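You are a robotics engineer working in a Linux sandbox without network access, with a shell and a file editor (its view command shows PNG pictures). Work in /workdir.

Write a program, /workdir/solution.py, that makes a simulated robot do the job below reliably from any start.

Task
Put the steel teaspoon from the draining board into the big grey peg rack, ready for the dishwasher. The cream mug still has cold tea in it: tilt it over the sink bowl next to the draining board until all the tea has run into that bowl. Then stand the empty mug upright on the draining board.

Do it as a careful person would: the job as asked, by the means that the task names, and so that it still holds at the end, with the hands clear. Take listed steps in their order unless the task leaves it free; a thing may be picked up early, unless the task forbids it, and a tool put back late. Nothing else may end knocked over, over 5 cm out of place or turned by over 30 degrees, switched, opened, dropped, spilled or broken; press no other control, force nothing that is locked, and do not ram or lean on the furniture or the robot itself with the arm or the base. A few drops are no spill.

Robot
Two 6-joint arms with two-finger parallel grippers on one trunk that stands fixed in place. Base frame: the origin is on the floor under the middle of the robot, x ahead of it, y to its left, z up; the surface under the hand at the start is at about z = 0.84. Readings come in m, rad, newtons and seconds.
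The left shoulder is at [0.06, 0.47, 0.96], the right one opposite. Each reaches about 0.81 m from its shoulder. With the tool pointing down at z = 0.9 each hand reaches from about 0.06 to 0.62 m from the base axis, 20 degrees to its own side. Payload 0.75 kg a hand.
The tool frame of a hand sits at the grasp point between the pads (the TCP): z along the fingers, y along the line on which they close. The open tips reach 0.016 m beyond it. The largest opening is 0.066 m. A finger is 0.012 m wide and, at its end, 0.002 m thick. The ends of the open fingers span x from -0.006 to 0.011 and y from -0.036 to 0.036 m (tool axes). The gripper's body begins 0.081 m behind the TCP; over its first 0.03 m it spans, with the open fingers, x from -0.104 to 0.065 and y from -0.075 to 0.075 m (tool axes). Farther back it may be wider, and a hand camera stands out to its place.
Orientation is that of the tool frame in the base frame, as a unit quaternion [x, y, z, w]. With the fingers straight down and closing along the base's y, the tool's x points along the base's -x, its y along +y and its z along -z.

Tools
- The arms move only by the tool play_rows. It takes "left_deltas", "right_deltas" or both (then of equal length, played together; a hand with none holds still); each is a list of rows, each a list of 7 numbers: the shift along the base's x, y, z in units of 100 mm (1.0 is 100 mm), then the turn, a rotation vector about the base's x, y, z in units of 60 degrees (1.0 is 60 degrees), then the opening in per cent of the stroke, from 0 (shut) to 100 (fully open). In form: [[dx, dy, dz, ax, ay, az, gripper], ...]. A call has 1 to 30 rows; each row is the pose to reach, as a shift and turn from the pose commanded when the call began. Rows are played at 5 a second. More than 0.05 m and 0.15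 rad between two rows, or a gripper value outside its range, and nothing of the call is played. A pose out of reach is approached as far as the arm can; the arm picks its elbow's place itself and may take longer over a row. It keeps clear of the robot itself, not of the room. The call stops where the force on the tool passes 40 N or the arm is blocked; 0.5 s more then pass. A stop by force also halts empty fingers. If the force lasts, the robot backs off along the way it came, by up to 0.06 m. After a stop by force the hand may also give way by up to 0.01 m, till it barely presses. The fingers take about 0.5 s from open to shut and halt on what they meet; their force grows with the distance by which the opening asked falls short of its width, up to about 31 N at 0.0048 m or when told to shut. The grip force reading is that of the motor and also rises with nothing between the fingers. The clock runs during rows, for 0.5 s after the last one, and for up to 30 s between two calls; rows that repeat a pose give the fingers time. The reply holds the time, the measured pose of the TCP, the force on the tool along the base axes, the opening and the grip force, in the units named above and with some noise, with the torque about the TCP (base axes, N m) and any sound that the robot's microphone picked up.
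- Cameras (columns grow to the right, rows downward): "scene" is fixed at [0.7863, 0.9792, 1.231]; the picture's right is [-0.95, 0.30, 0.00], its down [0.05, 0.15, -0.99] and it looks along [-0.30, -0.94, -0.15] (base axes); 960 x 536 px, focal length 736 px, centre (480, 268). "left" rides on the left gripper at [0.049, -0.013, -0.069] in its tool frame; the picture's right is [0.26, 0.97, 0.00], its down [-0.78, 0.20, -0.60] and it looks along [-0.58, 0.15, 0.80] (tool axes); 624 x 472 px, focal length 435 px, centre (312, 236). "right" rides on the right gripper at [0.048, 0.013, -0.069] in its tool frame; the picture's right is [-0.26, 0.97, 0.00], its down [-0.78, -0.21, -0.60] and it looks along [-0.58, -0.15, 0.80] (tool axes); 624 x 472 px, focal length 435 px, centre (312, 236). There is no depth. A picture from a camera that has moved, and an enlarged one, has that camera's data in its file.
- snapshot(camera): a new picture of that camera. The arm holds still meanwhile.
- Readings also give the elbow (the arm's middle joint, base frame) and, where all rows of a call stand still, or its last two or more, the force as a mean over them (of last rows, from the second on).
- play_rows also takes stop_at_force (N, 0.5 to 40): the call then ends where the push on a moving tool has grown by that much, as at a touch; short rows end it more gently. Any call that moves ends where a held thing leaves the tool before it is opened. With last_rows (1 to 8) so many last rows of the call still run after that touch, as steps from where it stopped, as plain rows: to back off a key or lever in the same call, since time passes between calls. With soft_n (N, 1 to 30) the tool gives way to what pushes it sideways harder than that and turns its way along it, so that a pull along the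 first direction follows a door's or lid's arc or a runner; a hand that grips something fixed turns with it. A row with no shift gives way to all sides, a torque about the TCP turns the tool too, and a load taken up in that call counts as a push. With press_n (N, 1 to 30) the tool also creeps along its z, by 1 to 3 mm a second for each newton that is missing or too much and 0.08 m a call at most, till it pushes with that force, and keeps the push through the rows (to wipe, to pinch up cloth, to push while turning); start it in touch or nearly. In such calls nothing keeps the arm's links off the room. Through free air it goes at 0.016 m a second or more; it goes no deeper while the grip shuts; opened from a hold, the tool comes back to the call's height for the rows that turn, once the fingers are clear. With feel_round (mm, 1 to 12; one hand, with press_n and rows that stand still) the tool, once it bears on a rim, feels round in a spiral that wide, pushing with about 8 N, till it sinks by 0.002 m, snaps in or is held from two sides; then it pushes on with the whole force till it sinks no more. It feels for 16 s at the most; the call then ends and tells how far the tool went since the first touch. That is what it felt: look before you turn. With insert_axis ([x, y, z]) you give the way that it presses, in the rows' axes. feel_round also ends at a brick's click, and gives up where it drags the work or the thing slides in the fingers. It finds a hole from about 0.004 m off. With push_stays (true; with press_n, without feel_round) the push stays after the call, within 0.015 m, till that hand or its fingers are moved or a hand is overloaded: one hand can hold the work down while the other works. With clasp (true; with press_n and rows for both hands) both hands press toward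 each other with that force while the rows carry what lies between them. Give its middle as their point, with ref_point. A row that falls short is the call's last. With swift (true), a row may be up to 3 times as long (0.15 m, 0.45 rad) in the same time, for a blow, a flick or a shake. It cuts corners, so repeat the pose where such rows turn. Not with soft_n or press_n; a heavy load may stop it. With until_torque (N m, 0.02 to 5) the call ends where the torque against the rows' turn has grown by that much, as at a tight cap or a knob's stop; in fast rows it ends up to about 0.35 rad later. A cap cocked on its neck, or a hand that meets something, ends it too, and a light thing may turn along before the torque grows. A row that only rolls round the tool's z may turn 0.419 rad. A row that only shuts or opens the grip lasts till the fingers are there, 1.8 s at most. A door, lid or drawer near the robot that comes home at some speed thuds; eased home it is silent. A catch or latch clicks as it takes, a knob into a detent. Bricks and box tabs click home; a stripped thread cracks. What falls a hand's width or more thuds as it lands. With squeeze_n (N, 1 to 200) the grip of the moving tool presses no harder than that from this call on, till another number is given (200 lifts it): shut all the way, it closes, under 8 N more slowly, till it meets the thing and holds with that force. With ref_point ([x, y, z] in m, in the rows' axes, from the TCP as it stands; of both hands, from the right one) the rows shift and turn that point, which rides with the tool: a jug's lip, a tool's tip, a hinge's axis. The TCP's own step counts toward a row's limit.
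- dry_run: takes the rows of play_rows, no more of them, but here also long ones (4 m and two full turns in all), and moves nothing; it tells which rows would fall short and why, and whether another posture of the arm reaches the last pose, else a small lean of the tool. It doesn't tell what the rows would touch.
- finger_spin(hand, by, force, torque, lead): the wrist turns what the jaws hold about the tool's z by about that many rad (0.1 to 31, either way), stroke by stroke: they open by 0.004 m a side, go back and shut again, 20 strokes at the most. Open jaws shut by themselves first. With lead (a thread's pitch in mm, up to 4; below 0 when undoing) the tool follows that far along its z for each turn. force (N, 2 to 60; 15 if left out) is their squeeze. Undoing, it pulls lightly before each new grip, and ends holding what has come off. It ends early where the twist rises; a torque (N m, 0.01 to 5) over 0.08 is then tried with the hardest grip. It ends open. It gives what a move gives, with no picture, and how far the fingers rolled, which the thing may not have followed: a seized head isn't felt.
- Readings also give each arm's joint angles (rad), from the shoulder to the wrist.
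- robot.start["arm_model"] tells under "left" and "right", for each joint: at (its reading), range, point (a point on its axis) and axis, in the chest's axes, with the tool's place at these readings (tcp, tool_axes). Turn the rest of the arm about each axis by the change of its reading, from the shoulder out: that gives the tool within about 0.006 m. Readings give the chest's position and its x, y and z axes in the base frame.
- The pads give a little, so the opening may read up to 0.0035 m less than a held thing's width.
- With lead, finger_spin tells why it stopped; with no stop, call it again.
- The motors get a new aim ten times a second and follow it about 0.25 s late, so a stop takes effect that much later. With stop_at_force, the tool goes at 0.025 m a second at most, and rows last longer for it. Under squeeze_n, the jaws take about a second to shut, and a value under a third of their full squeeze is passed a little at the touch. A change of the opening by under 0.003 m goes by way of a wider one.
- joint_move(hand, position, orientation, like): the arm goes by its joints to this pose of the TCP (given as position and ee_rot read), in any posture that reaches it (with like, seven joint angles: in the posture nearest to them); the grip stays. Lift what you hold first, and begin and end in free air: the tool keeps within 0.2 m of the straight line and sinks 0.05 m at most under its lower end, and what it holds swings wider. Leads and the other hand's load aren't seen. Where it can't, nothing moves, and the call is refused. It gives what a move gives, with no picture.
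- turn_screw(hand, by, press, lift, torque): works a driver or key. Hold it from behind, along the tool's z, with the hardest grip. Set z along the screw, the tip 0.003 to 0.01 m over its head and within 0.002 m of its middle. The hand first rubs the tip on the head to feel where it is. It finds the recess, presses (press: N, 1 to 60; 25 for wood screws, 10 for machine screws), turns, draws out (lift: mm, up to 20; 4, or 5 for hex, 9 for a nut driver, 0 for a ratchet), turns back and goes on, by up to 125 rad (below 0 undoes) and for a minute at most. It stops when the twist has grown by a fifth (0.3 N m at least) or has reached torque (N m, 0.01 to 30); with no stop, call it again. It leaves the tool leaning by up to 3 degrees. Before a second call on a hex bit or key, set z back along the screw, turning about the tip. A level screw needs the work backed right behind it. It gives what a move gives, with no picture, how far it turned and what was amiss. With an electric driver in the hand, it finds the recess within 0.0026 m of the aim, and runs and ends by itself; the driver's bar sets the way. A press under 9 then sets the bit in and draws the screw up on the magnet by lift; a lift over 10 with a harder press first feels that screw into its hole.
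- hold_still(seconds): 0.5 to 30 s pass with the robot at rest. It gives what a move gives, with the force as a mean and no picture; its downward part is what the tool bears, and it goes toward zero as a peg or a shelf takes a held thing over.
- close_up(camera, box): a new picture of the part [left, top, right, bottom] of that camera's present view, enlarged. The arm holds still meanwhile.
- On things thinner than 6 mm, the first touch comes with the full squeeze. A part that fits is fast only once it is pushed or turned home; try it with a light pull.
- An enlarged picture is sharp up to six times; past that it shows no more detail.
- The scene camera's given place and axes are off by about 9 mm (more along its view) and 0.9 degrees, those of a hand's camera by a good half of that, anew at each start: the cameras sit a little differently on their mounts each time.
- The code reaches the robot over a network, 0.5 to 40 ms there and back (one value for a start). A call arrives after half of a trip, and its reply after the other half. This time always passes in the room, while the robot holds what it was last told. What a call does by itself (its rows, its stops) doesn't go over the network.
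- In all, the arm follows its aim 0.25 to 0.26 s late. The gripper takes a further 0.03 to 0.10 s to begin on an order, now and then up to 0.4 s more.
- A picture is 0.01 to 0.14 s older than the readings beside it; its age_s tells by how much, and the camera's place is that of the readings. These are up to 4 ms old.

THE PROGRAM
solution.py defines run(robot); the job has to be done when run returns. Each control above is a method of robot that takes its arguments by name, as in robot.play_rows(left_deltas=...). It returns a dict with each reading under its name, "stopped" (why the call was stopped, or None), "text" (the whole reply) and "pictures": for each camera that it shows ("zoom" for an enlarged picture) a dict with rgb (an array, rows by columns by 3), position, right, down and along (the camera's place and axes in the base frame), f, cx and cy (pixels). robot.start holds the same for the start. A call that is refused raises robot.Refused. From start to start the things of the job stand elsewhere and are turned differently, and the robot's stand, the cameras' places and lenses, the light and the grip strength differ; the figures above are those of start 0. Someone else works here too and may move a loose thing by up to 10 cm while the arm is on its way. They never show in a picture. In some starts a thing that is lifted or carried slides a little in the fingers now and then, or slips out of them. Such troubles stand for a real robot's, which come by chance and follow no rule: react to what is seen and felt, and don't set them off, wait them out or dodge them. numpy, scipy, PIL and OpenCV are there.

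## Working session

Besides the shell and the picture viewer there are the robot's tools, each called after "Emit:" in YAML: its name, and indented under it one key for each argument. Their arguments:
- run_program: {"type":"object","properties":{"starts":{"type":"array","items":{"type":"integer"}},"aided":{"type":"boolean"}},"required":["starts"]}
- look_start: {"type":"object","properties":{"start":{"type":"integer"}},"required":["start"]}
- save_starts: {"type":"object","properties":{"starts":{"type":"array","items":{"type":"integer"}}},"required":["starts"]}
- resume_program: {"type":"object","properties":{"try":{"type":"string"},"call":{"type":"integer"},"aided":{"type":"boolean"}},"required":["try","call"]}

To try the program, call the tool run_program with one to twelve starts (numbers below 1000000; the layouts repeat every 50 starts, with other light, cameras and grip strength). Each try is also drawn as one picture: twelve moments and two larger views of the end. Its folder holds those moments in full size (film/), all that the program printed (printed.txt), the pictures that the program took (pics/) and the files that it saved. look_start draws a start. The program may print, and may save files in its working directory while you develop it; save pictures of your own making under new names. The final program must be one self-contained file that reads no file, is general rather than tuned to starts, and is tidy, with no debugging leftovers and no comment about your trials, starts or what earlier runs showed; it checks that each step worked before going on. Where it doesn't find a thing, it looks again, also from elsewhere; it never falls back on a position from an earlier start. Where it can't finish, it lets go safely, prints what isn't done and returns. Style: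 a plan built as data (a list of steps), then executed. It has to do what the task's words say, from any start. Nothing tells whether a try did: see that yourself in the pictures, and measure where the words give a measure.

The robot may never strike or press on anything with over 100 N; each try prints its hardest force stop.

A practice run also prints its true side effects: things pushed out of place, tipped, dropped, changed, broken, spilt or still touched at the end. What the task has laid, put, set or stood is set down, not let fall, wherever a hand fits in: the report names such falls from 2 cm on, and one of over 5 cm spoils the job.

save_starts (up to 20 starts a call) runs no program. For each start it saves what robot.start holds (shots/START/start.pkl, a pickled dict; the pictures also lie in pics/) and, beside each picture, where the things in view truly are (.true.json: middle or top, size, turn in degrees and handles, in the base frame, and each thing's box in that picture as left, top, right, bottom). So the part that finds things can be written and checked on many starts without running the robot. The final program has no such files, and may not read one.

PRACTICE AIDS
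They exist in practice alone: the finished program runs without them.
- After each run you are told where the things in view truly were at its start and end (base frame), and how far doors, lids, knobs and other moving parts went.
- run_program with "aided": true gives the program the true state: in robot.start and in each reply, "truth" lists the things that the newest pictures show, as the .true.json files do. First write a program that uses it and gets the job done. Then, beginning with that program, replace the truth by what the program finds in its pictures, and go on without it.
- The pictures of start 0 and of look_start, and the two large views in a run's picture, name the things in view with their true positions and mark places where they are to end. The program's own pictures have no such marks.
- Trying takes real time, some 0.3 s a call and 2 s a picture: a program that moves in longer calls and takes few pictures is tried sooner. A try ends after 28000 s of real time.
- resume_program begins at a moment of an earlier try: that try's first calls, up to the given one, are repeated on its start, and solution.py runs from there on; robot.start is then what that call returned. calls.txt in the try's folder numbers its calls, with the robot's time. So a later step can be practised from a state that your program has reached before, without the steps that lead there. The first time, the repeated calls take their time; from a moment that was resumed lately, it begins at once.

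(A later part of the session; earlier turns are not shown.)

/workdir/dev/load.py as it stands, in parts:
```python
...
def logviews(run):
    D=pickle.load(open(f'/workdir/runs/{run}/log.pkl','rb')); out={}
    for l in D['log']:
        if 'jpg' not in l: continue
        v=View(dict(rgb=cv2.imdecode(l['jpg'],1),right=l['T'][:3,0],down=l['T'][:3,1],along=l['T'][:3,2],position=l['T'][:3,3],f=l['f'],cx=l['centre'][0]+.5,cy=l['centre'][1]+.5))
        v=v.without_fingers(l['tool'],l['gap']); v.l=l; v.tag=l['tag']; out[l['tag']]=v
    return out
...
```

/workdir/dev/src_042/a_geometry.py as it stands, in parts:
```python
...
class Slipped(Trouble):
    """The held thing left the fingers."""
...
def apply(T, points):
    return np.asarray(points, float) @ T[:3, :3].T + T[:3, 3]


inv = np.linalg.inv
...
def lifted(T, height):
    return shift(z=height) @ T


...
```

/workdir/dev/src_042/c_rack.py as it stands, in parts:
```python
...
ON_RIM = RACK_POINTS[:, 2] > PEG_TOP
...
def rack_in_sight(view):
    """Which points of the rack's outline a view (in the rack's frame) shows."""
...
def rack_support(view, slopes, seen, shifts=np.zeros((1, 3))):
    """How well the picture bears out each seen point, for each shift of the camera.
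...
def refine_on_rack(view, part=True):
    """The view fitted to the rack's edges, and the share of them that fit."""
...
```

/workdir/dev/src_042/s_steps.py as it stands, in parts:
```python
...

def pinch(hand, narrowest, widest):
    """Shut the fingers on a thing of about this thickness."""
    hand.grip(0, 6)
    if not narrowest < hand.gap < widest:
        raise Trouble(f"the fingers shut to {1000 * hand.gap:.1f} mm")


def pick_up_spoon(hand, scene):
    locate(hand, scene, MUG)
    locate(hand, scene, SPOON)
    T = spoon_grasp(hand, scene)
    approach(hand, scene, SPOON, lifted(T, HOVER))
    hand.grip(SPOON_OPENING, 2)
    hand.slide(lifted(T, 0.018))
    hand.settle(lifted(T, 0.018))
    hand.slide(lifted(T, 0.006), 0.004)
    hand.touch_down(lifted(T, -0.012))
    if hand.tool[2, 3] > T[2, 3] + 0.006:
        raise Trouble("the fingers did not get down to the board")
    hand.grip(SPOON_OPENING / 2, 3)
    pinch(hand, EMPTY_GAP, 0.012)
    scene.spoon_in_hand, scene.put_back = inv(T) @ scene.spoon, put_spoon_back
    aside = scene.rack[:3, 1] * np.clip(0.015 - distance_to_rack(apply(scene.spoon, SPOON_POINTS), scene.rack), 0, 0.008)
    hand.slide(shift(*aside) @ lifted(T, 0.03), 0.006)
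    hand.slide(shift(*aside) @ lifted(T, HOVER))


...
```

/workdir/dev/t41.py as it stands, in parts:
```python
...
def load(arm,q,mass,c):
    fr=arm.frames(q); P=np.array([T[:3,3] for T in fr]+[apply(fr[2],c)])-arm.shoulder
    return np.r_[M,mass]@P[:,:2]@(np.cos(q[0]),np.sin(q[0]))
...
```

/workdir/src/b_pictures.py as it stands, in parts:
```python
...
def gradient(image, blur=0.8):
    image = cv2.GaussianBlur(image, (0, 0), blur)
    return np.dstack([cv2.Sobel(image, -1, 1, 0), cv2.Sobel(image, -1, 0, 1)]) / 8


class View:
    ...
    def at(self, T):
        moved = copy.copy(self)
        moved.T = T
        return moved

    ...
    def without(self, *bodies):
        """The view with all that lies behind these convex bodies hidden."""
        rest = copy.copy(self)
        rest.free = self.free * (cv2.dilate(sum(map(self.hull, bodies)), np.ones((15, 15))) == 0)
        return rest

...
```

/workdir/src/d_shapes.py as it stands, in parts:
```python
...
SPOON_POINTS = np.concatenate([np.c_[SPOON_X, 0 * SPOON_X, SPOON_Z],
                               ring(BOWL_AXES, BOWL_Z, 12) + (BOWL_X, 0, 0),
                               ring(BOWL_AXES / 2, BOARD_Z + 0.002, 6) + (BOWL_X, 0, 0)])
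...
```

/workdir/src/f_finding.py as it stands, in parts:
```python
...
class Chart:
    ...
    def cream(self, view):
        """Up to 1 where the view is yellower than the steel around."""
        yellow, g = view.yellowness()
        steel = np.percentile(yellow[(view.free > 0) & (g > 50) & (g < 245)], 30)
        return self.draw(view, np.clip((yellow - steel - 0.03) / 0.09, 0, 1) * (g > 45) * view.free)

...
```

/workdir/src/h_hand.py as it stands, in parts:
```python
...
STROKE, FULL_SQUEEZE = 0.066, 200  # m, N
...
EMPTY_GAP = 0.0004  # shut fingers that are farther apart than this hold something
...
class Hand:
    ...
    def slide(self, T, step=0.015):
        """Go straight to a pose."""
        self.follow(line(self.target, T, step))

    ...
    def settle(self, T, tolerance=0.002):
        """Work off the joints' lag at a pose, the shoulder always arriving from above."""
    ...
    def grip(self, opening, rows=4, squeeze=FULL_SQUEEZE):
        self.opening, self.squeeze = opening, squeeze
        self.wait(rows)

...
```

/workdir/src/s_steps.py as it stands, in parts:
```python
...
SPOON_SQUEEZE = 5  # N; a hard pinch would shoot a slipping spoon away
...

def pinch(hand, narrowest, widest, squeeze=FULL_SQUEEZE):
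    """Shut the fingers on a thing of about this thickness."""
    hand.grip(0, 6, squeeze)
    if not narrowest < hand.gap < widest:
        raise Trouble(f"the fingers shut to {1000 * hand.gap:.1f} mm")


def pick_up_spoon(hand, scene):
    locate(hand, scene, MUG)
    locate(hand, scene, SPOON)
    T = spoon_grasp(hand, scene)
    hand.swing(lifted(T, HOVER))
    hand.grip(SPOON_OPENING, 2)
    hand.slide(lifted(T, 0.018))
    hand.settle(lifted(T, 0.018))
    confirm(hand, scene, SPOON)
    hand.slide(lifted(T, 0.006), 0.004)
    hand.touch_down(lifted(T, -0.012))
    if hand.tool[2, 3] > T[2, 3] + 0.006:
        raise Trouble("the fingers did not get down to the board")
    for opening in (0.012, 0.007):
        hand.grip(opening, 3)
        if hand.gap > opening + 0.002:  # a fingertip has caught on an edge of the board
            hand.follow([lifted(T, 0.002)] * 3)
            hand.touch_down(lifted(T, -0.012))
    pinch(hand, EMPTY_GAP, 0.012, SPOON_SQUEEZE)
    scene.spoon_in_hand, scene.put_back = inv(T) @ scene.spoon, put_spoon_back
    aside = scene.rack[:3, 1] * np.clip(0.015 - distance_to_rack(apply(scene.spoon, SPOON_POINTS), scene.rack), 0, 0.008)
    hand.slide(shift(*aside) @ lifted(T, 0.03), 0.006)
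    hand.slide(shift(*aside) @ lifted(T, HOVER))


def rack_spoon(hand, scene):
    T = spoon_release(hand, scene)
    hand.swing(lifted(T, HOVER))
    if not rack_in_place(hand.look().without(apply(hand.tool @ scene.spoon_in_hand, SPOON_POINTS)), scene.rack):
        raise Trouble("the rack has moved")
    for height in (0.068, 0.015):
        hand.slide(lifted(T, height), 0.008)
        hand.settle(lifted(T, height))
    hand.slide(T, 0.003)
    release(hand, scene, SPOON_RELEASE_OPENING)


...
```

Emit:
run_program:
  starts: [21,5,3,6,7,14,15,20,26,28,31,34]
  aided: true

```text
start 21: the program ran to its end; ended at 242 s after 141 calls; force stops 0; side effects: none; picture: runs/052_start21/film.png
truly, at the start (base frame, m): teaspoon middle [0.4, -0.09, 0.846], turned -90.0 degrees; grey peg rack top [0.614, -0.416, 0.852], turned -90.0 degrees; tea-stained mug middle [0.544, -0.081, 0.887], turned -160.0 degrees; right sink bowl middle [0.603, 0.239, 0.69], turned -90.0 degrees
truly, at the end (base frame, m): teaspoon middle [0.536, -0.294, 0.86], turned -90.0 degrees; grey peg rack top [0.614, -0.416, 0.852], turned -90.0 degrees; tea-stained mug middle [0.415, -0.073, 0.887], turned 128.0 degrees; right sink bowl middle [0.603, 0.239, 0.69], turned -90.0 degrees; draining board top [0.59, -0.35, 0.84], turned -90.0 degrees
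g6.0 rel[12 c18 t5 e-2,2,3] L25 g7.0 c4.2 L10 g6.6 s5 s7 (true slid -6,-2,-2 t113 g4.8) (over slid -5,-1,-0 t6 g5.0) t242 Done.

start 5: the program ran to its end; ended at 198 s after 112 calls; force stops 0; side effects: none; picture: runs/052_start5/film.png
truly, at the start (base frame, m): teaspoon middle [0.32, -0.109, 0.847], turned -90.0 degrees; grey peg rack top [0.534, -0.433, 0.852], turned -90.0 degrees; tea-stained mug middle [0.417, -0.083, 0.887], turned 18.0 degrees; right sink bowl middle [0.554, 0.239, 0.69], turned -90.0 degrees; draining board top [0.54, -0.35, 0.84], turned -90.0 degrees; grey peg rack middle [0.534, -0.433, 0.891], turned -90.0 degrees
truly, at the end (base frame, m): teaspoon middle [0.512, -0.317, 0.86], turned -90.0 degrees; grey peg rack top [0.534, -0.434, 0.852], turned -90.0 degrees; tea-stained mug middle [0.422, -0.078, 0.887], turned 19.0 degrees; right sink bowl middle [0.554, 0.239, 0.69], turned -90.0 degrees; draining board top [0.54, -0.35, 0.84], turned -90.0 degrees; grey peg rack middle [0.534, -0.434, 0.891], turned -90.0 degrees
g7.4 (pick_up_spoon slid 3,-1,10 t27 g6.4) rel[-4 c14 t16 e1,1,1] c2.9 L5 g4.5 s0 s0 t198 Done.

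start 3: the program ran to its end; ended at 235 s after 130 calls; force stops 0; side effects: none; picture: runs/052_start3/film.png
truly, at the start (base frame, m): teaspoon middle [0.436, -0.082, 0.846], turned 2.0 degrees; grey peg rack top [0.679, -0.366, 0.852], turned -90.0 degrees; tea-stained mug middle [0.592, -0.049, 0.887], turned 164.0 degrees; right sink bowl middle [0.654, 0.289, 0.69], turned -90.0 degrees; draining board top [0.64, -0.3, 0.84], turned -90.0 degrees
truly, at the end (base frame, m): teaspoon middle [0.505, -0.253, 0.86], turned -90.0 degrees; grey peg rack top [0.679, -0.366, 0.852], turned -90.0 degrees; tea-stained mug middle [0.466, -0.034, 0.887], turned 147.0 degrees; right sink bowl middle [0.654, 0.289, 0.69], turned -90.0 degrees; draining board top [0.64, -0.3, 0.84], turned -90.0 degrees
g6.3 rel[-5 c22 t24 e1,0,1] L45 g6.9 <mug 4,3,10 n2> c18.4 L25 g6.6 s0 s0 t235 Done.

start 6: the program ran to its end; ended at 226 s after 134 calls; force stops 0; side effects: none; picture: runs/052_start6/film.png
truly, at the start (base frame, m): teaspoon middle [0.397, -0.128, 0.846], turned 77.0 degrees; grey peg rack top [0.623, -0.466, 0.852], turned -90.0 degrees; tea-stained mug middle [0.589, -0.135, 0.887], turned 9.0 degrees; right sink bowl middle [0.603, 0.189, 0.69], turned -90.0 degrees
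truly, at the end (base frame, m): teaspoon middle [0.494, -0.287, 0.86], turned 0.0 degrees; grey peg rack top [0.624, -0.466, 0.852], turned -90.0 degrees; tea-stained mug middle [0.442, -0.145, 0.887], turned 11.0 degrees; right sink bowl middle [0.603, 0.189, 0.69], turned -90.0 degrees
g5.8 rel[-2 c18 t18 e-1,2,6] L15 g6.1 c2.5 L0 g4.0 s4 s4 t226 Done.

start 7: the program ran to its end; ended at 278 s after 160 calls; force stops 0; side effects: none; picture: runs/052_start7/film.png
truly, at the start (base frame, m): teaspoon middle [0.395, 0.0, 0.846], turned -18.0 degrees; grey peg rack top [0.631, -0.366, 0.852], turned -90.0 degrees; tea-stained mug middle [0.576, -0.035, 0.887], turned -30.0 degrees; right sink bowl middle [0.604, 0.289, 0.69], turned -90.0 degrees; draining board top [0.59, -0.3, 0.84], turned -90.0 degrees
truly, at the end (base frame, m): teaspoon middle [0.509, -0.251, 0.86], turned -89.0 degrees; grey peg rack top [0.631, -0.366, 0.852], turned -90.0 degrees; tea-stained mug middle [0.449, -0.031, 0.887], turned 6.0 degrees; right sink bowl middle [0.604, 0.289, 0.69], turned -90.0 degrees; draining board top [0.59, -0.3, 0.84], turned -90.0 degrees
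Could not pick up the spoon: the spoon has moved
<spoon -1,-0,-2 n3> g7.5 rel[-6 c20 t23 e-1,-2,-1] L35 g6.1 c9.5 L20 g5.9 s6 (true slid -7,0,3 t8 g3.8) s6 (true slid -6,1,4 t113 g3.8) (over slid -7,-0,3 t8 g3.8) t278 Done.

start 14: the program ran to its end; ended at 223 s after 133 calls; force stops 0; side effects: none; picture: runs/052_start14/film.png
truly, at the start (base frame, m): teaspoon middle [0.356, -0.028, 0.845], turned 71.0 degrees; grey peg rack top [0.61, -0.366, 0.852], turned -90.0 degrees; tea-stained mug middle [0.545, -0.033, 0.887], turned -152.0 degrees; right sink bowl middle [0.604, 0.289, 0.69], turned -90.0 degrees; draining board top [0.59, -0.3, 0.84], turned -90.0 degrees
truly, at the end (base frame, m): teaspoon middle [0.487, -0.19, 0.86], turned 2.0 degrees; grey peg rack top [0.611, -0.366, 0.852], turned -90.0 degrees; tea-stained mug middle [0.422, -0.056, 0.887], turned -166.0 degrees; right sink bowl middle [0.604, 0.289, 0.69], turned -90.0 degrees; draining board top [0.59, -0.3, 0.84], turned -90.0 degrees; grey peg rack middle [0.611, -0.366, 0.891], turned -90.0 degrees
g5.7 rel[8 c17 t14 e-2,1,4] L40 g6.3 c10.7 L20 g5.7 s3 s4 (true slid -2,-4,-1 t108 g5.0) t223 Done.

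start 15: the program ran to its end; ended at 240 s after 137 calls; force stops 0; side effects: none; picture: runs/052_start15/film.png
truly, at the start (base frame, m): teaspoon middle [0.395, -0.08, 0.846], turned 106.0 degrees; grey peg rack top [0.616, -0.43, 0.852], turned 90.0 degrees; tea-stained mug middle [0.568, -0.104, 0.887], turned -28.0 degrees; right sink bowl middle [0.604, 0.239, 0.69], turned -90.0 degrees; draining board top [0.59, -0.35, 0.84], turned -90.0 degrees
truly, at the end (base frame, m): teaspoon middle [0.54, -0.355, 0.86], turned 90.0 degrees; grey peg rack top [0.616, -0.43, 0.852], turned 90.0 degrees; tea-stained mug middle [0.452, -0.099, 0.887], turned 7.0 degrees; right sink bowl middle [0.604, 0.239, 0.69], turned -90.0 degrees; draining board top [0.59, -0.35, 0.84], turned -90.0 degrees
g5.9 rel[10 c18 t7 e1,-2,4] L20 g6.6 c4.4 L15 g6.6 s6 s11 (true slid -5,-1,2 t113 g4.6) (over slid -5,0,2 t10 g4.6) t240 Done.

start 20: the program ran to its end; ended at 229 s after 133 calls; force stops 0; side effects: teaspoon was let fall 2 cm into its place; picture: runs/052_start20/film.png
truly, at the start (base frame, m): teaspoon middle [0.397, -0.14, 0.846], turned -90.0 degrees; grey peg rack top [0.611, -0.466, 0.852], turned -90.0 degrees; tea-stained mug middle [0.555, -0.147, 0.887], turned 19.0 degrees; right sink bowl middle [0.604, 0.189, 0.69], turned -90.0 degrees; draining board top [0.59, -0.4, 0.84], turned -90.0 degrees; grey peg rack middle [0.611, -0.466, 0.891], turned -90.0 degrees
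truly, at the end (base frame, m): teaspoon middle [0.542, -0.289, 0.86], turned 0.0 degrees; grey peg rack top [0.614, -0.466, 0.852], turned -90.0 degrees; tea-stained mug middle [0.448, -0.139, 0.887], turned 26.0 degrees; right sink bowl middle [0.604, 0.189, 0.69], turned -90.0 degrees; draining board top [0.59, -0.4, 0.84], turned -90.0 degrees
g8.1 rel[7 c23 t15 e2,1,11] L10 g5.0 c2.5 L5 g4.8 s6 s6 t229 Done.

start 26: the program ran to its end; ended at 257 s after 148 calls; force stops 0; side effects: none; picture: runs/052_start26/film.png
truly, at the start (base frame, m): teaspoon middle [0.37, -0.108, 0.847], turned -90.0 degrees; grey peg rack top [0.584, -0.434, 0.852], turned -90.0 degrees; tea-stained mug middle [0.513, -0.093, 0.887], turned -51.0 degrees; right sink bowl middle [0.604, 0.239, 0.69], turned -90.0 degrees; draining board top [0.59, -0.35, 0.84], turned -90.0 degrees; dishwasher power key middle [0.311, -0.277, 0.776], slid to -0.0 (shut 0.0, open 0.002); dishwasher cycle key middle [0.311, -0.332, 0.776], slid to -0.0 (shut 0.0, open 0.002)
truly, at the end (base frame, m): teaspoon middle [0.555, -0.362, 0.86], turned -92.0 degrees; grey peg rack top [0.584, -0.434, 0.852], turned -90.0 degrees; tea-stained mug middle [0.449, -0.077, 0.887], turned 23.0 degrees; right sink bowl middle [0.604, 0.239, 0.69], turned -90.0 degrees; draining board top [0.59, -0.35, 0.84], turned -90.0 degrees; dishwasher power key middle [0.311, -0.277, 0.776], slid to -0.0 (shut 0.0, open 0.002); dishwasher cycle key middle [0.311, -0.332, 0.776], slid to -0.0 (shut 0.0, open 0.002); grey peg rack middle [0.584, -0.434, 0.891], turned -90.0 degrees
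truly, parts that move: dishwasher power key slides from 0 (shut) to 2 (open) mm: -0 at the start, -0 to -0 on the way, -0 at the end; dishwasher cycle key slides from 0 (shut) to 2 (open) mm: -0 at the start, -0 to -0 on the way, -0 at the end; dishwasher start key slides from 0 (shut) to 2 (open) mm: -0 at the start, -0 to -0 on the way, -0 at the end
g7.9 rel[-7 c13 t21 e0,1,2] L10 g5.5 c4.3 L10 g7.0 s6 s9 (true slid -6,-2,-0 t112 g5.3) (over slid -7,2,-1 t7 g5.0) t257 Done.

start 28: the program ran to its end; ended at 240 s after 142 calls; force stops 0; side effects: none; picture: runs/052_start28/film.png
truly, at the start (base frame, m): teaspoon middle [0.383, -0.13, 0.846], turned -97.0 degrees; grey peg rack top [0.614, -0.469, 0.852], turned -91.0 degrees; tea-stained mug middle [0.504, -0.119, 0.887], turned 173.0 degrees; right sink bowl middle [0.603, 0.189, 0.69], turned -90.0 degrees; draining board top [0.59, -0.4, 0.84], turned -90.0 degrees; grey peg rack middle [0.614, -0.469, 0.891], turned -91.0 degrees
truly, at the end (base frame, m): teaspoon middle [0.537, -0.338, 0.86], turned -94.0 degrees; grey peg rack top [0.614, -0.47, 0.852], turned -91.0 degrees; tea-stained mug middle [0.418, -0.136, 0.887], turned 133.0 degrees; right sink bowl middle [0.603, 0.189, 0.69], turned -90.0 degrees; draining board top [0.59, -0.4, 0.84], turned -90.0 degrees
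truly, parts that move: swing spout turns from 0 (shut) to 125 (open) degrees: 0 at the start, 0 to 0 on the way, 0 at the end
g5.7 rel[-4 c18 t23 e-1,4,4] L10 g4.7 c2.6 L0 g5.0 s2 s1 t240 Done.

start 31: the program ran to its end; ended at 254 s after 154 calls; force stops 0; side effects: none; picture: runs/052_start31/film.png
truly, at the start (base frame, m): teaspoon middle [0.39, -0.151, 0.846], turned -162.0 degrees; grey peg rack top [0.627, -0.466, 0.852], turned -90.0 degrees; tea-stained mug middle [0.571, -0.118, 0.887], turned 154.0 degrees; right sink bowl middle [0.604, 0.189, 0.69], turned -90.0 degrees; draining board top [0.59, -0.4, 0.84], turned -90.0 degrees; grey peg rack middle [0.627, -0.466, 0.891], turned -90.0 degrees
truly, at the end (base frame, m): teaspoon middle [0.562, -0.389, 0.86], turned 82.0 degrees; grey peg rack top [0.627, -0.466, 0.852], turned -90.0 degrees; tea-stained mug middle [0.423, -0.134, 0.887], turned 96.0 degrees; right sink bowl middle [0.604, 0.189, 0.69], turned -90.0 degrees
truly, parts that move: dishwasher door turns from 0 (shut) to 90 (open) degrees: 0 at the start, 0 to 0 on the way, 0 at the end; swing spout turns from 0 (shut) to 125 (open) degrees: 0 at the start, 0 to 0 on the way, 0 at the end
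Could not pick up the spoon: the spoon has moved
g5.7 rel[10 c18 t86 e-0,-3,3] L20 g6.1 c2.6 L0 g5.2 s8 s7 t254 Done.

start 34: the program ran to its end; ended at 240 s after 139 calls; force stops 0; side effects: none; picture: runs/052_start34/film.png
truly, at the start (base frame, m): teaspoon middle [0.405, -0.09, 0.846], turned -90.0 degrees; grey peg rack top [0.619, -0.416, 0.852], turned -90.0 degrees; tea-stained mug middle [0.484, -0.071, 0.887], turned 78.0 degrees; right sink bowl middle [0.604, 0.239, 0.69], turned -90.0 degrees; draining board top [0.59, -0.35, 0.84], turned -90.0 degrees; grey peg rack middle [0.619, -0.416, 0.891], turned -90.0 degrees
truly, at the end (base frame, m): teaspoon middle [0.542, -0.341, 0.86], turned -89.0 degrees; grey peg rack top [0.619, -0.416, 0.852], turned -90.0 degrees; tea-stained mug middle [0.432, -0.082, 0.887], turned 82.0 degrees; right sink bowl middle [0.604, 0.239, 0.69], turned -90.0 degrees; draining board top [0.59, -0.35, 0.84], turned -90.0 degrees
g5.9 rel[-4 c14 t16 e-0,2,3] L10 g4.3 c4.6 L5 g4.3 s6 s8 (true slid -1,-1,10 t115 g3.5) (over slid -1,0,7 t1 g3.5) t240 Done.
```

```bash
cd /workdir; cat > dev/t57.py <<'EOF'
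exec(open('dev/load.py').read())
import re
for run in sorted(glob.glob('runs/05[2]_*'))+sorted(glob.glob('runs/049_*')):
  run=run[5:]
  for k,v in logviews(run).items():
    if not k.startswith('rack_spoon'): continue
    sc=v.l['scene']; view=v.without(apply(v.l['tool']@sc['spoon_in_hand'],SPOON_POINTS)); local=view.at(inv(sc['rack'])@view.T)
    seen=rack_in_sight(local)&~ON_RIM
    shifts=0.001*np.array(list(itertools.product(np.arange(-4,4.1,.5),np.arange(-4,4.1,.5),(-2,0,2)))); s=rack_support(local,gradient(view.grey),seen,shifts).mean(1)
    f,share=refine_on_rack(local,~ON_RIM); tool=f.T@inv(view.T)@v.l['tool']; tool0=inv(sc['rack'])@v.l['tool']
    p=lambda T: apply(T,(0.003,0,0.016))
    r=v.l['truth']; print(run,seen.sum(),(shifts[s.argmax()]*1e3),f"{s.max():.2f}",((p(tool)-p(tool0))*1e3).round(1),f"x{tool0[:2,0].round(0)}",re.findall(r'rel\[.*?\]',open(f'runs/{run}/printed.txt').read()))
EOF
python3 dev/t57.py
```

```text
052_start14 119 [ 0.  -0.5  0. ] 0.99 [ 0. -0.  0.] x[-1. -0.] ['rel[8 c17 t14 e-2,1,4]']
052_start15 317 [-0.5  0.   0. ] 0.97 [-1.2  0.2  0.7] x[ 0. -1.] ['rel[10 c18 t7 e1,-2,4]']
052_start20 153 [-1.  -0.5  0. ] 0.91 [-1.  -0.3  0.3] x[-1.  0.] ['rel[7 c23 t15 e2,1,11]']
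052_start21 239 [0. 0. 0.] 0.99 [-0.1  0.5  0.4] x[-0.  1.] ['rel[12 c18 t5 e-2,2,3]']
052_start26 252 [-0.5  1.   0. ] 0.99 [-1.   1.5  0.6] x[-0.  1.] ['rel[-7 c13 t21 e0,1,2]']
052_start28 259 [-1.  -0.5  0. ] 0.98 [-1.  -0.3  1.1] x[-0.  1.] ['rel[-4 c18 t23 e-1,4,4]']
052_start3 201 [0.  0.5 0. ] 0.83 [-1.   0.1  1.4] x[-0.  1.] ['rel[-5 c22 t24 e1,0,1]']
052_start31 293 [0.5 0.5 0. ] 0.91 [-0.1  1.3  0.4] x[ 0. -1.] ['rel[10 c18 t86 e-0,-3,3]']
052_start34 266 [-0.5  0.5  0. ] 0.97 [-0.8  0.9  0.8] x[-0.  1.] ['rel[-4 c14 t16 e-0,2,3]']
052_start5 225 [0. 1. 2.] 0.75 [-1.2  2.   1.3] x[-0.  1.] ['rel[-4 c14 t16 e1,1,1]']
052_start6 93 [-0.5 -0.5  0. ] 1.00 [0. 0. 0.] x[-1. -0.] ['rel[-2 c18 t18 e-1,2,6]']
052_start7 433 [-0.5  0.5  2. ] 0.91 [-0.7  0.4  0.2] x[-0.  1.] ['rel[-6 c20 t23 e-1,-2,-1]']
049_start10 222 [0.  0.5 2. ] 0.95 [-0.8 -0.2  0.6] x[0. 1.] ['rel[14 c19 t5 e1,1,4]']
049_start13 129 [-0.5 -0.5  0. ] 0.99 [-0.4 -0.   0.6] x[-1. -0.] ['rel[0 c17 t15 e-1,2,6]']
049_start17 343 [-0.5 -0.5  0. ] 0.94 [-0.6  0.2  0.2] x[ 0. -1.] ['rel[18 c19 t2 e-1,-1,5]']
049_start23 200 [-0.5 -0.5  0. ] 0.94 [-1.8 -0.6  0.3] x[0. 1.] ['rel[12 c17 t8 e2,1,2]']
049_start24 239 [0. 0. 0.] 0.94 [-0.2  0.6  0.9] x[-0. -1.] ['rel[14 c21 t7 e2,-3,4]']
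049_start25 260 [-0.5  0.   0. ] 1.00 [-0.7  0.6  0.4] x[-1. -0.] ['rel[13 c17 t4 e-1,2,2]']
049_start27 202 [-1.  0.  0.] 0.99 [-0.5 -0.1  0.2] x[0. 1.] ['rel[14 c19 t5 e1,1,4]']
049_start37 267 [-0.5  0.5  2. ] 0.97 [-0.9  0.7  0.7] x[0. 1.] ['rel[-5 c23 t25 e1,-1,1]']
049_start38 245 [-0.5  1.   2. ] 0.99 [0.3 0.7 1. ] x[-0.  1.] ['rel[0 c16 t89 e-2,1,0]']
049_start9 183 [-0.5  0.   0. ] 0.91 [0.2 0.5 0.4] x[-0. -1.] ['rel[7 c18 t19 e2,-3,3]']
```

```bash
cd /workdir; python3 - <<'EOF'
def sub(f, a, b):
    s = open(f).read(); assert s.count(a) == 1, (f, a, s.count(a)); open(f, 'w').write(s.replace(a, b))
t='src/s_steps.py'
sub(t,'''def pinch(hand, narrowest, widest, squeeze=FULL_SQUEEZE):
    """Shut the fingers on a thing of about this thickness."""
    hand.grip(0, 6, squeeze)''','''def pinch(hand, narrowest, widest):
    """Shut the fingers on a thing of about this thickness."""
    hand.grip(0, 6)''')
sub(t,'pinch(hand, EMPTY_GAP, 0.012, SPOON_SQUEEZE)\n','pinch(hand, EMPTY_GAP, 0.012)\n    hand.grip(0, 3, SPOON_SQUEEZE)\n')
sub(t,'''    for height in (0.068, 0.015):
        hand.slide(lifted(T, height), 0.008)
        hand.settle(lifted(T, height))
''','''    for height, tolerance in ((0.068, 0.004), (0.02, 0.001)):
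        hand.slide(lifted(T, height), 0.008)
        hand.settle(lifted(T, height), tolerance)
''')
sub('src/f_finding.py','np.percentile(yellow[(view.free > 0) & (g > 50) & (g < 245)], 30)','np.percentile(np.append(yellow[(view.free > 0) & (g > 50) & (g < 245)], 0), 30)')
EOF
dev/build.sh e8
```

```text
(no output)
```

Emit:
run_program:
  starts: [120,104,116,135,130,122,129,112,136,100,138,109]
  aided: true

```text
start 120: the program ran to its end; ended at 284 s after 173 calls; force stops 0; side effects: none; picture: runs/053_start120/film.png
truly, at the start (base frame, m): teaspoon middle [0.397, -0.14, 0.846], turned -90.0 degrees; grey peg rack top [0.611, -0.466, 0.852], turned -90.0 degrees; tea-stained mug middle [0.555, -0.147, 0.887], turned 19.0 degrees; right sink bowl middle [0.604, 0.189, 0.69], turned -90.0 degrees; draining board top [0.59, -0.4, 0.84], turned -90.0 degrees
truly, at the end (base frame, m): teaspoon middle [0.535, -0.29, 0.86], turned 0.0 degrees; grey peg rack top [0.612, -0.466, 0.852], turned -90.0 degrees; tea-stained mug middle [0.461, -0.131, 0.887], turned 31.0 degrees; right sink bowl middle [0.604, 0.189, 0.69], turned -90.0 degrees; draining board top [0.59, -0.4, 0.84], turned -90.0 degrees
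g5.5 rel[-5 c17 t19 e-3,0,5] L10 g4.3 c2.6 L5 g5.5 s25 (true slid -1,3,28 t1 g3.8) Could not pick up the mug: the mug has slid in the fingers
s25 (true slid -1,3,28 t1 g3.8) (over slid -1,3,28 t1 g3.8) c2.5 L5 g4.9 s1 s0 (over slid -3,-1,5 t1 g3.5) t284 Done.

start 104: the program ran to its end; ended at 252 s after 139 calls; force stops 0; side effects: none; picture: runs/053_start104/film.png
truly, at the start (base frame, m): teaspoon middle [0.412, -0.026, 0.846], turned -55.0 degrees; grey peg rack top [0.67, -0.366, 0.852], turned -90.0 degrees; tea-stained mug middle [0.639, -0.039, 0.887], turned 172.0 degrees; right sink bowl middle [0.654, 0.289, 0.69], turned -90.0 degrees; draining board top [0.64, -0.3, 0.84], turned -90.0 degrees
truly, at the end (base frame, m): teaspoon middle [0.5, -0.248, 0.86], turned -90.0 degrees; grey peg rack top [0.67, -0.366, 0.852], turned -90.0 degrees; tea-stained mug middle [0.469, -0.033, 0.887], turned 121.0 degrees; right sink bowl middle [0.654, 0.289, 0.69], turned -90.0 degrees; draining board top [0.64, -0.3, 0.84], turned -90.0 degrees
truly, parts that move: dishwasher door turns from 0 (shut) to 90 (open) degrees: 0 at the start, 0 to 0 on the way, 0 at the end
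g5.1 rel[10 c17 t10 e4,-2,1] L55 g6.4 c17.1 L25 g6.0 s4 s2 t252 Done.

start 116: the program ran to its end; ended at 239 s after 137 calls; force stops 0; side effects: none; picture: runs/053_start116/film.png
truly, at the start (base frame, m): teaspoon middle [0.446, -0.004, 0.846], turned -176.0 degrees; grey peg rack top [0.684, -0.366, 0.852], turned -90.0 degrees; tea-stained mug middle [0.62, -0.053, 0.887], turned -13.0 degrees; right sink bowl middle [0.654, 0.289, 0.69], turned -90.0 degrees; draining board top [0.64, -0.3, 0.84], turned -90.0 degrees
truly, at the end (base frame, m): teaspoon middle [0.561, -0.392, 0.86], turned 89.0 degrees; grey peg rack top [0.684, -0.366, 0.852], turned -90.0 degrees; tea-stained mug middle [0.507, -0.043, 0.887], turned 1.0 degrees; right sink bowl middle [0.654, 0.289, 0.69], turned -90.0 degrees; draining board top [0.64, -0.3, 0.84], turned -90.0 degrees
truly, parts that move: dishwasher door turns from 0 (shut) to 90 (open) degrees: 0 at the start, 0 to 0 on the way, 0 at the end
g5.1 rel[3 c18 t13 e1,-3,3] L40 g6.7 c15.9 L25 g7.0 s2 s-2 (true slid -7,-0,-2 t109 g6.7) (over slid -4,-1,2 t4 g6.4) t240 Done.

start 135: the program ran to its end; ended at 218 s after 131 calls; force stops 0; side effects: none; picture: runs/053_start135/film.png
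truly, at the start (base frame, m): teaspoon middle [0.433, -0.031, 0.846], turned -121.0 degrees; grey peg rack top [0.678, -0.366, 0.852], turned -90.0 degrees; tea-stained mug middle [0.619, -0.026, 0.887], turned -48.0 degrees; right sink bowl middle [0.654, 0.289, 0.69], turned -90.0 degrees; draining board top [0.64, -0.3, 0.84], turned -90.0 degrees
truly, at the end (base frame, m): teaspoon middle [0.506, -0.254, 0.86], turned -91.0 degrees; grey peg rack top [0.678, -0.366, 0.852], turned -90.0 degrees; tea-stained mug middle [0.502, -0.059, 0.887], turned -45.0 degrees; right sink bowl middle [0.654, 0.289, 0.69], turned -90.0 degrees; draining board top [0.64, -0.3, 0.84], turned -90.0 degrees
truly, parts that move: dishwasher door turns from 0 (shut) to 90 (open) degrees: 0 at the start, 0 to 0 on the way, 0 at the end
g6.0 rel[5 c20 t14 e1,3,5] L50 g7.7 c19.7 L25 g7.2 s3 s1 (over slid -5,-2,2 t8 g6.0) t218 Done.

start 130: the program ran to its end; ended at 234 s after 137 calls; force stops 0; side effects: none; picture: runs/053_start130/film.png
truly, at the start (base frame, m): teaspoon middle [0.382, -0.006, 0.845], turned 25.0 degrees; grey peg rack top [0.605, -0.357, 0.852], turned 179.0 degrees; tea-stained mug middle [0.544, -0.027, 0.887], turned 17.0 degrees; right sink bowl middle [0.604, 0.289, 0.69], turned -90.0 degrees; draining board top [0.59, -0.3, 0.84], turned -90.0 degrees; grey peg rack middle [0.605, -0.357, 0.891], turned 179.0 degrees
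truly, at the end (base frame, m): teaspoon middle [0.483, -0.232, 0.86], turned -2.0 degrees; grey peg rack top [0.605, -0.357, 0.852], turned 179.0 degrees; tea-stained mug middle [0.451, -0.03, 0.887], turned 19.0 degrees; right sink bowl middle [0.604, 0.289, 0.69], turned -90.0 degrees; draining board top [0.59, -0.3, 0.84], turned -90.0 degrees; grey peg rack middle [0.605, -0.357, 0.891], turned 179.0 degrees
g5.4 rel[-5 c14 t16 e-3,-1,4] L30 g6.8 c10.2 L20 g5.8 s-1 s5 t234 Done.

start 122: the program ran to its end; ended at 238 s after 142 calls; force stops 0; side effects: none; picture: runs/053_start122/film.png
truly, at the start (base frame, m): teaspoon middle [0.414, -0.034, 0.847], turned -15.0 degrees; grey peg rack top [0.613, -0.366, 0.852], turned -90.0 degrees; tea-stained mug middle [0.573, -0.026, 0.887], turned -77.0 degrees; right sink bowl middle [0.604, 0.289, 0.69], turned -90.0 degrees; grey peg rack middle [0.613, -0.366, 0.891], turned -90.0 degrees
truly, at the end (base frame, m): teaspoon middle [0.495, -0.241, 0.86], turned 0.0 degrees; grey peg rack top [0.613, -0.366, 0.852], turned -90.0 degrees; tea-stained mug middle [0.413, -0.054, 0.887], turned -155.0 degrees; right sink bowl middle [0.604, 0.289, 0.69], turned -90.0 degrees; draining board top [0.59, -0.3, 0.84], turned -90.0 degrees
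g6.0 rel[-6 c21 t23 e-0,-1,0] L45 g6.2 c10.2 L20 g6.0 s2 s1 (over slid -2,-2,3 t7 g4.1) t238 Done.

start 129: the program ran to its end; ended at 229 s after 134 calls; force stops 0; side effects: none; picture: runs/053_start129/film.png
truly, at the start (base frame, m): teaspoon middle [0.416, -0.04, 0.846], turned -90.0 degrees; grey peg rack top [0.63, -0.366, 0.852], turned -90.0 degrees; tea-stained mug middle [0.576, -0.02, 0.887], turned -171.0 degrees; right sink bowl middle [0.603, 0.289, 0.69], turned -90.0 degrees; draining board top [0.59, -0.3, 0.84], turned -90.0 degrees
truly, at the end (base frame, m): teaspoon middle [0.506, -0.258, 0.86], turned -88.0 degrees; grey peg rack top [0.63, -0.366, 0.852], turned -90.0 degrees; tea-stained mug middle [0.411, -0.029, 0.887], turned 129.0 degrees; right sink bowl middle [0.603, 0.289, 0.69], turned -90.0 degrees; draining board top [0.59, -0.3, 0.84], turned -90.0 degrees
g5.6 rel[12 c21 t15 e1,-2,5] L45 g7.4 c9.8 L20 g6.2 s5 s4 t229 Done.

start 112: the program ran to its end; ended at 219 s after 128 calls; force stops 0; side effects: none; picture: runs/053_start112/film.png
truly, at the start (base frame, m): teaspoon middle [0.336, -0.124, 0.846], turned 11.0 degrees; grey peg rack top [0.581, -0.466, 0.852], turned -90.0 degrees; tea-stained mug middle [0.469, -0.127, 0.887], turned -81.0 degrees; right sink bowl middle [0.554, 0.189, 0.69], turned -90.0 degrees
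truly, at the end (base frame, m): teaspoon middle [0.457, -0.291, 0.86], turned -3.0 degrees; tea-stained mug middle [0.386, -0.143, 0.887], turned 8.0 degrees; right sink bowl middle [0.554, 0.189, 0.69], turned -90.0 degrees; draining board top [0.54, -0.4, 0.84], turned -90.0 degrees
g5.0 rel[-4 c16 t19 e0,2,4] L10 g5.0 c2.2 L0 g4.2 s1 s31 (true slid 4,-3,38 t113 g3.9) (over slid 3,-0,44 t5 g3.4) t219 Done.

start 136: the program ran to its end; ended at 237 s after 140 calls; force stops 0; side effects: none; picture: runs/053_start136/film.png
truly, at the start (base frame, m): teaspoon middle [0.378, -0.09, 0.846], turned -90.0 degrees; grey peg rack top [0.592, -0.416, 0.852], turned -90.0 degrees; tea-stained mug middle [0.519, -0.082, 0.887], turned 108.0 degrees; right sink bowl middle [0.603, 0.239, 0.69], turned -90.0 degrees; draining board top [0.59, -0.35, 0.84], turned -90.0 degrees
truly, at the end (base frame, m): teaspoon middle [0.519, -0.298, 0.86], turned -90.0 degrees; grey peg rack top [0.592, -0.416, 0.852], turned -90.0 degrees; tea-stained mug middle [0.421, -0.084, 0.887], turned 110.0 degrees; right sink bowl middle [0.603, 0.239, 0.69], turned -90.0 degrees; draining board top [0.59, -0.35, 0.84], turned -90.0 degrees
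truly, parts that move: dishwasher door turns from 0 (shut) to 90 (open) degrees: 0 at the start, 0 to 0 on the way, 0 at the end
g5.4 rel[11 c16 t6 e1,-3,2] L15 g5.6 <mug -1,1,6 n2> c4.7 L15 g7.2 s4 s3 t237 Done.

start 100: the program ran to its end; ended at 275 s after 155 calls; force stops 0; side effects: none; picture: runs/053_start100/film.png
truly, at the start (base frame, m): teaspoon middle [0.387, -0.077, 0.846], turned 5.0 degrees; grey peg rack top [0.624, -0.416, 0.852], turned -90.0 degrees; tea-stained mug middle [0.569, -0.076, 0.887], turned 75.0 degrees; right sink bowl middle [0.603, 0.239, 0.69], turned -90.0 degrees; draining board top [0.59, -0.35, 0.84], turned -90.0 degrees; grey peg rack middle [0.624, -0.416, 0.891], turned -90.0 degrees
truly, at the end (base frame, m): teaspoon middle [0.503, -0.241, 0.86], turned 0.0 degrees; grey peg rack top [0.624, -0.416, 0.852], turned -90.0 degrees; tea-stained mug middle [0.436, -0.068, 0.887], turned 93.0 degrees; right sink bowl middle [0.603, 0.239, 0.69], turned -90.0 degrees; draining board top [0.59, -0.35, 0.84], turned -90.0 degrees
Could not pick up the spoon: the spoon has moved
g5.2 rel[11 c18 t7 e1,-0,4] L25 g8.0 c4.5 L15 g8.6 s8 (true slid -4,0,0 t9 g6.2) s9 (true slid -6,3,-1 t110 g5.4) (over slid -7,2,-0 t13 g4.8) t275 Done.

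start 138: the program ran to its end; ended at 259 s after 150 calls; force stops 0; side effects: none; picture: runs/053_start138/film.png
truly, at the start (base frame, m): teaspoon middle [0.4, -0.09, 0.846], turned -90.0 degrees; grey peg rack top [0.614, -0.416, 0.852], turned -90.0 degrees; tea-stained mug middle [0.476, -0.081, 0.887], turned -98.0 degrees; right sink bowl middle [0.603, 0.239, 0.69], turned -90.0 degrees
truly, at the end (base frame, m): teaspoon middle [0.539, -0.349, 0.86], turned -90.0 degrees; grey peg rack top [0.614, -0.416, 0.852], turned -90.0 degrees; tea-stained mug middle [0.418, -0.097, 0.887], turned -176.0 degrees; right sink bowl middle [0.603, 0.239, 0.69], turned -90.0 degrees; draining board top [0.59, -0.35, 0.84], turned -90.0 degrees
g5.2 rel[9 c16 t8 e-0,-2,3] L10 g4.9 c5.3 L10 g5.5 s7 s6 t259 Done.

start 109: the program ran to its end; ended at 231 s after 133 calls; force stops 0; side effects: none; picture: runs/053_start109/film.png
truly, at the start (base frame, m): teaspoon middle [0.396, -0.09, 0.846], turned -90.0 degrees; grey peg rack top [0.61, -0.416, 0.852], turned -90.0 degrees; tea-stained mug middle [0.484, -0.053, 0.887], turned -180.0 degrees; right sink bowl middle [0.603, 0.239, 0.69], turned -90.0 degrees; draining board top [0.59, -0.35, 0.84], turned -90.0 degrees; dishwasher power key middle [0.312, -0.277, 0.776], slid to -0.0 (shut 0.0, open 0.002)
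truly, at the end (base frame, m): teaspoon middle [0.487, -0.302, 0.86], turned -93.0 degrees; grey peg rack top [0.61, -0.416, 0.852], turned -90.0 degrees; tea-stained mug middle [0.425, -0.075, 0.887], turned 116.0 degrees; right sink bowl middle [0.603, 0.239, 0.69], turned -90.0 degrees; draining board top [0.59, -0.35, 0.84], turned -90.0 degrees; dishwasher power key middle [0.312, -0.277, 0.776], slid to -0.0 (shut 0.0, open 0.002)
truly, parts that move: dishwasher power key slides from 0 (shut) to 2 (open) mm: -0 at the start, -0 to -0 on the way, -0 at the end; dishwasher door turns from 0 (shut) to 90 (open) degrees: 0 at the start, 0 to 0 on the way, 0 at the end; dishwasher cycle key slides from 0 (shut) to 2 (open) mm: -0 at the start, -0 to -0 on the way, -0 at the end
g5.1 rel[8 c19 t19 e1,-3,5] L15 g4.7 c4.0 L15 g7.8 s7 s8 t231 Done.
```

View /workdir/runs/053_start112/film.png

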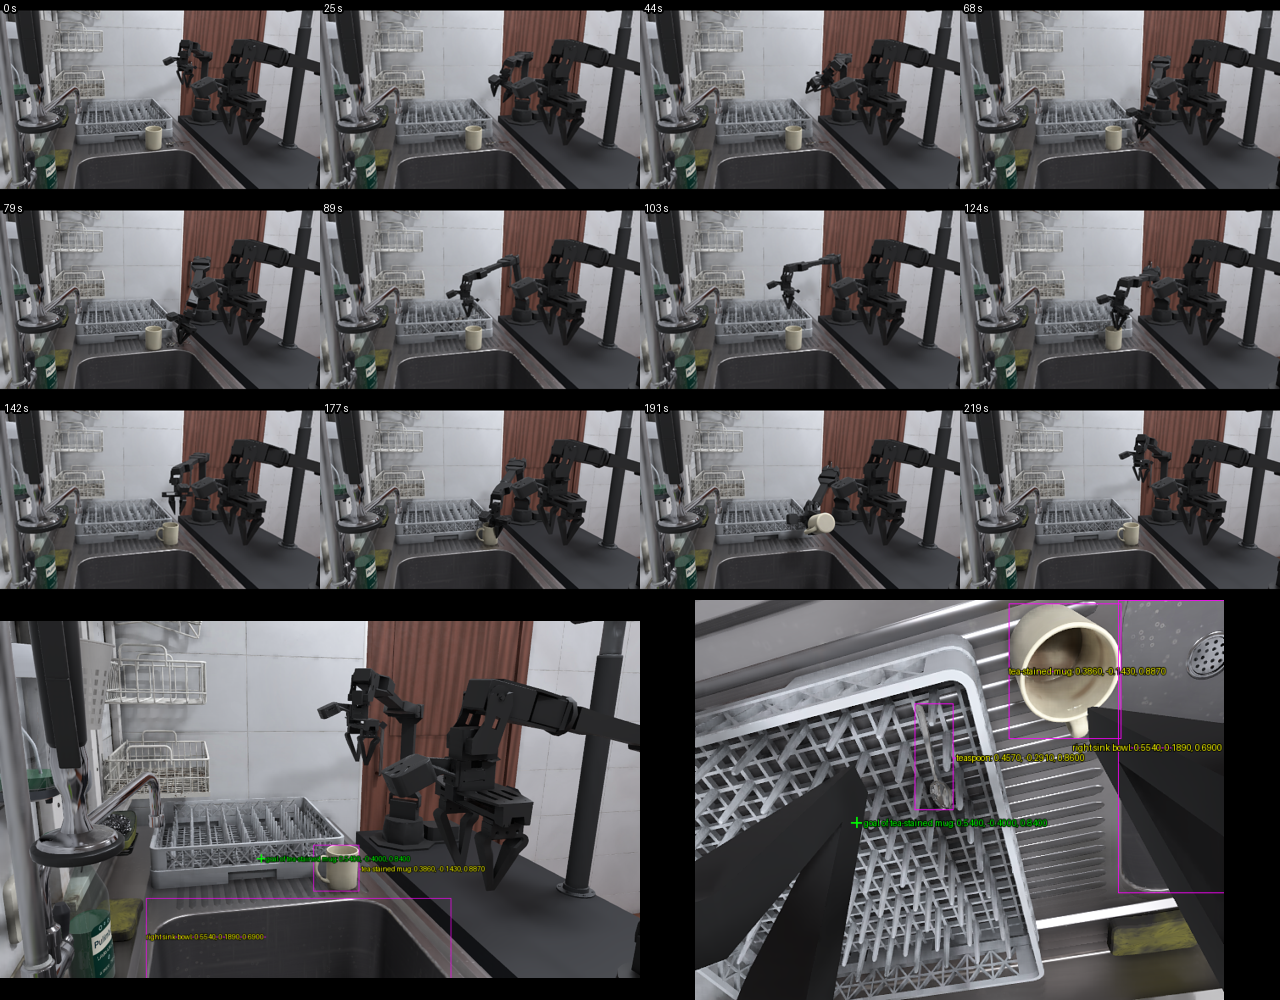

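```bash
cd /workdir; cat src/[a-y]_*.py > /tmp/final.py; python3 - <<'EOF'
import ast,re,collections
s=open('/tmp/final.py').read(); t=ast.parse(s)
names=collections.Counter(re.findall(r'[A-Za-z_]\w*',s))
defs=set()
for n in ast.walk(t):
    if isinstance(n,(ast.FunctionDef,ast.ClassDef)): defs.add(n.name)
    if isinstance(n,ast.Name) and isinstance(n.ctx,ast.Store): defs.add(n.id)
    if isinstance(n,ast.Attribute) and isinstance(n.ctx,ast.Store): defs.add(n.attr)
    if isinstance(n,ast.arg): defs.add(n.arg)
    if isinstance(n,ast.alias): defs.add((n.asname or n.name).split('.')[0])
print('once:',[d for d in defs if names[d]==1])
for f in ast.walk(t):
    if isinstance(f,ast.FunctionDef):
        st={n.id for n in ast.walk(f) if isinstance(n,ast.Name) and isinstance(n.ctx,ast.Store)}|{a.arg for a in f.args.args}
        ld={n.id for n in ast.walk(f) if isinstance(n,ast.Name) and isinstance(n.ctx,ast.Load)}
        if st-ld-{'_','self'}: print(f.name,st-ld-{'_','self'})
print([ (i+1,len(l)) for i,l in enumerate(s.splitlines()) if len(l)>115], len(s.splitlines()))
print(re.findall(r'.*Slipped.*',s)); print('\n\n\n\n' in s)
EOF
```

```text
once: []
park_left_hand {'scene'}
withdraw {'scene'}
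[(558, 117), (699, 119), (973, 118), (1082, 118), (1125, 121), (1140, 120), (1185, 119), (1186, 117), (1368, 121)] 1548
['class Slipped(Trouble):', '                raise Slipped(why)', '            raise Slipped("the fingers are empty")', '        raise Slipped("the mug has slid in the fingers")']
False
```

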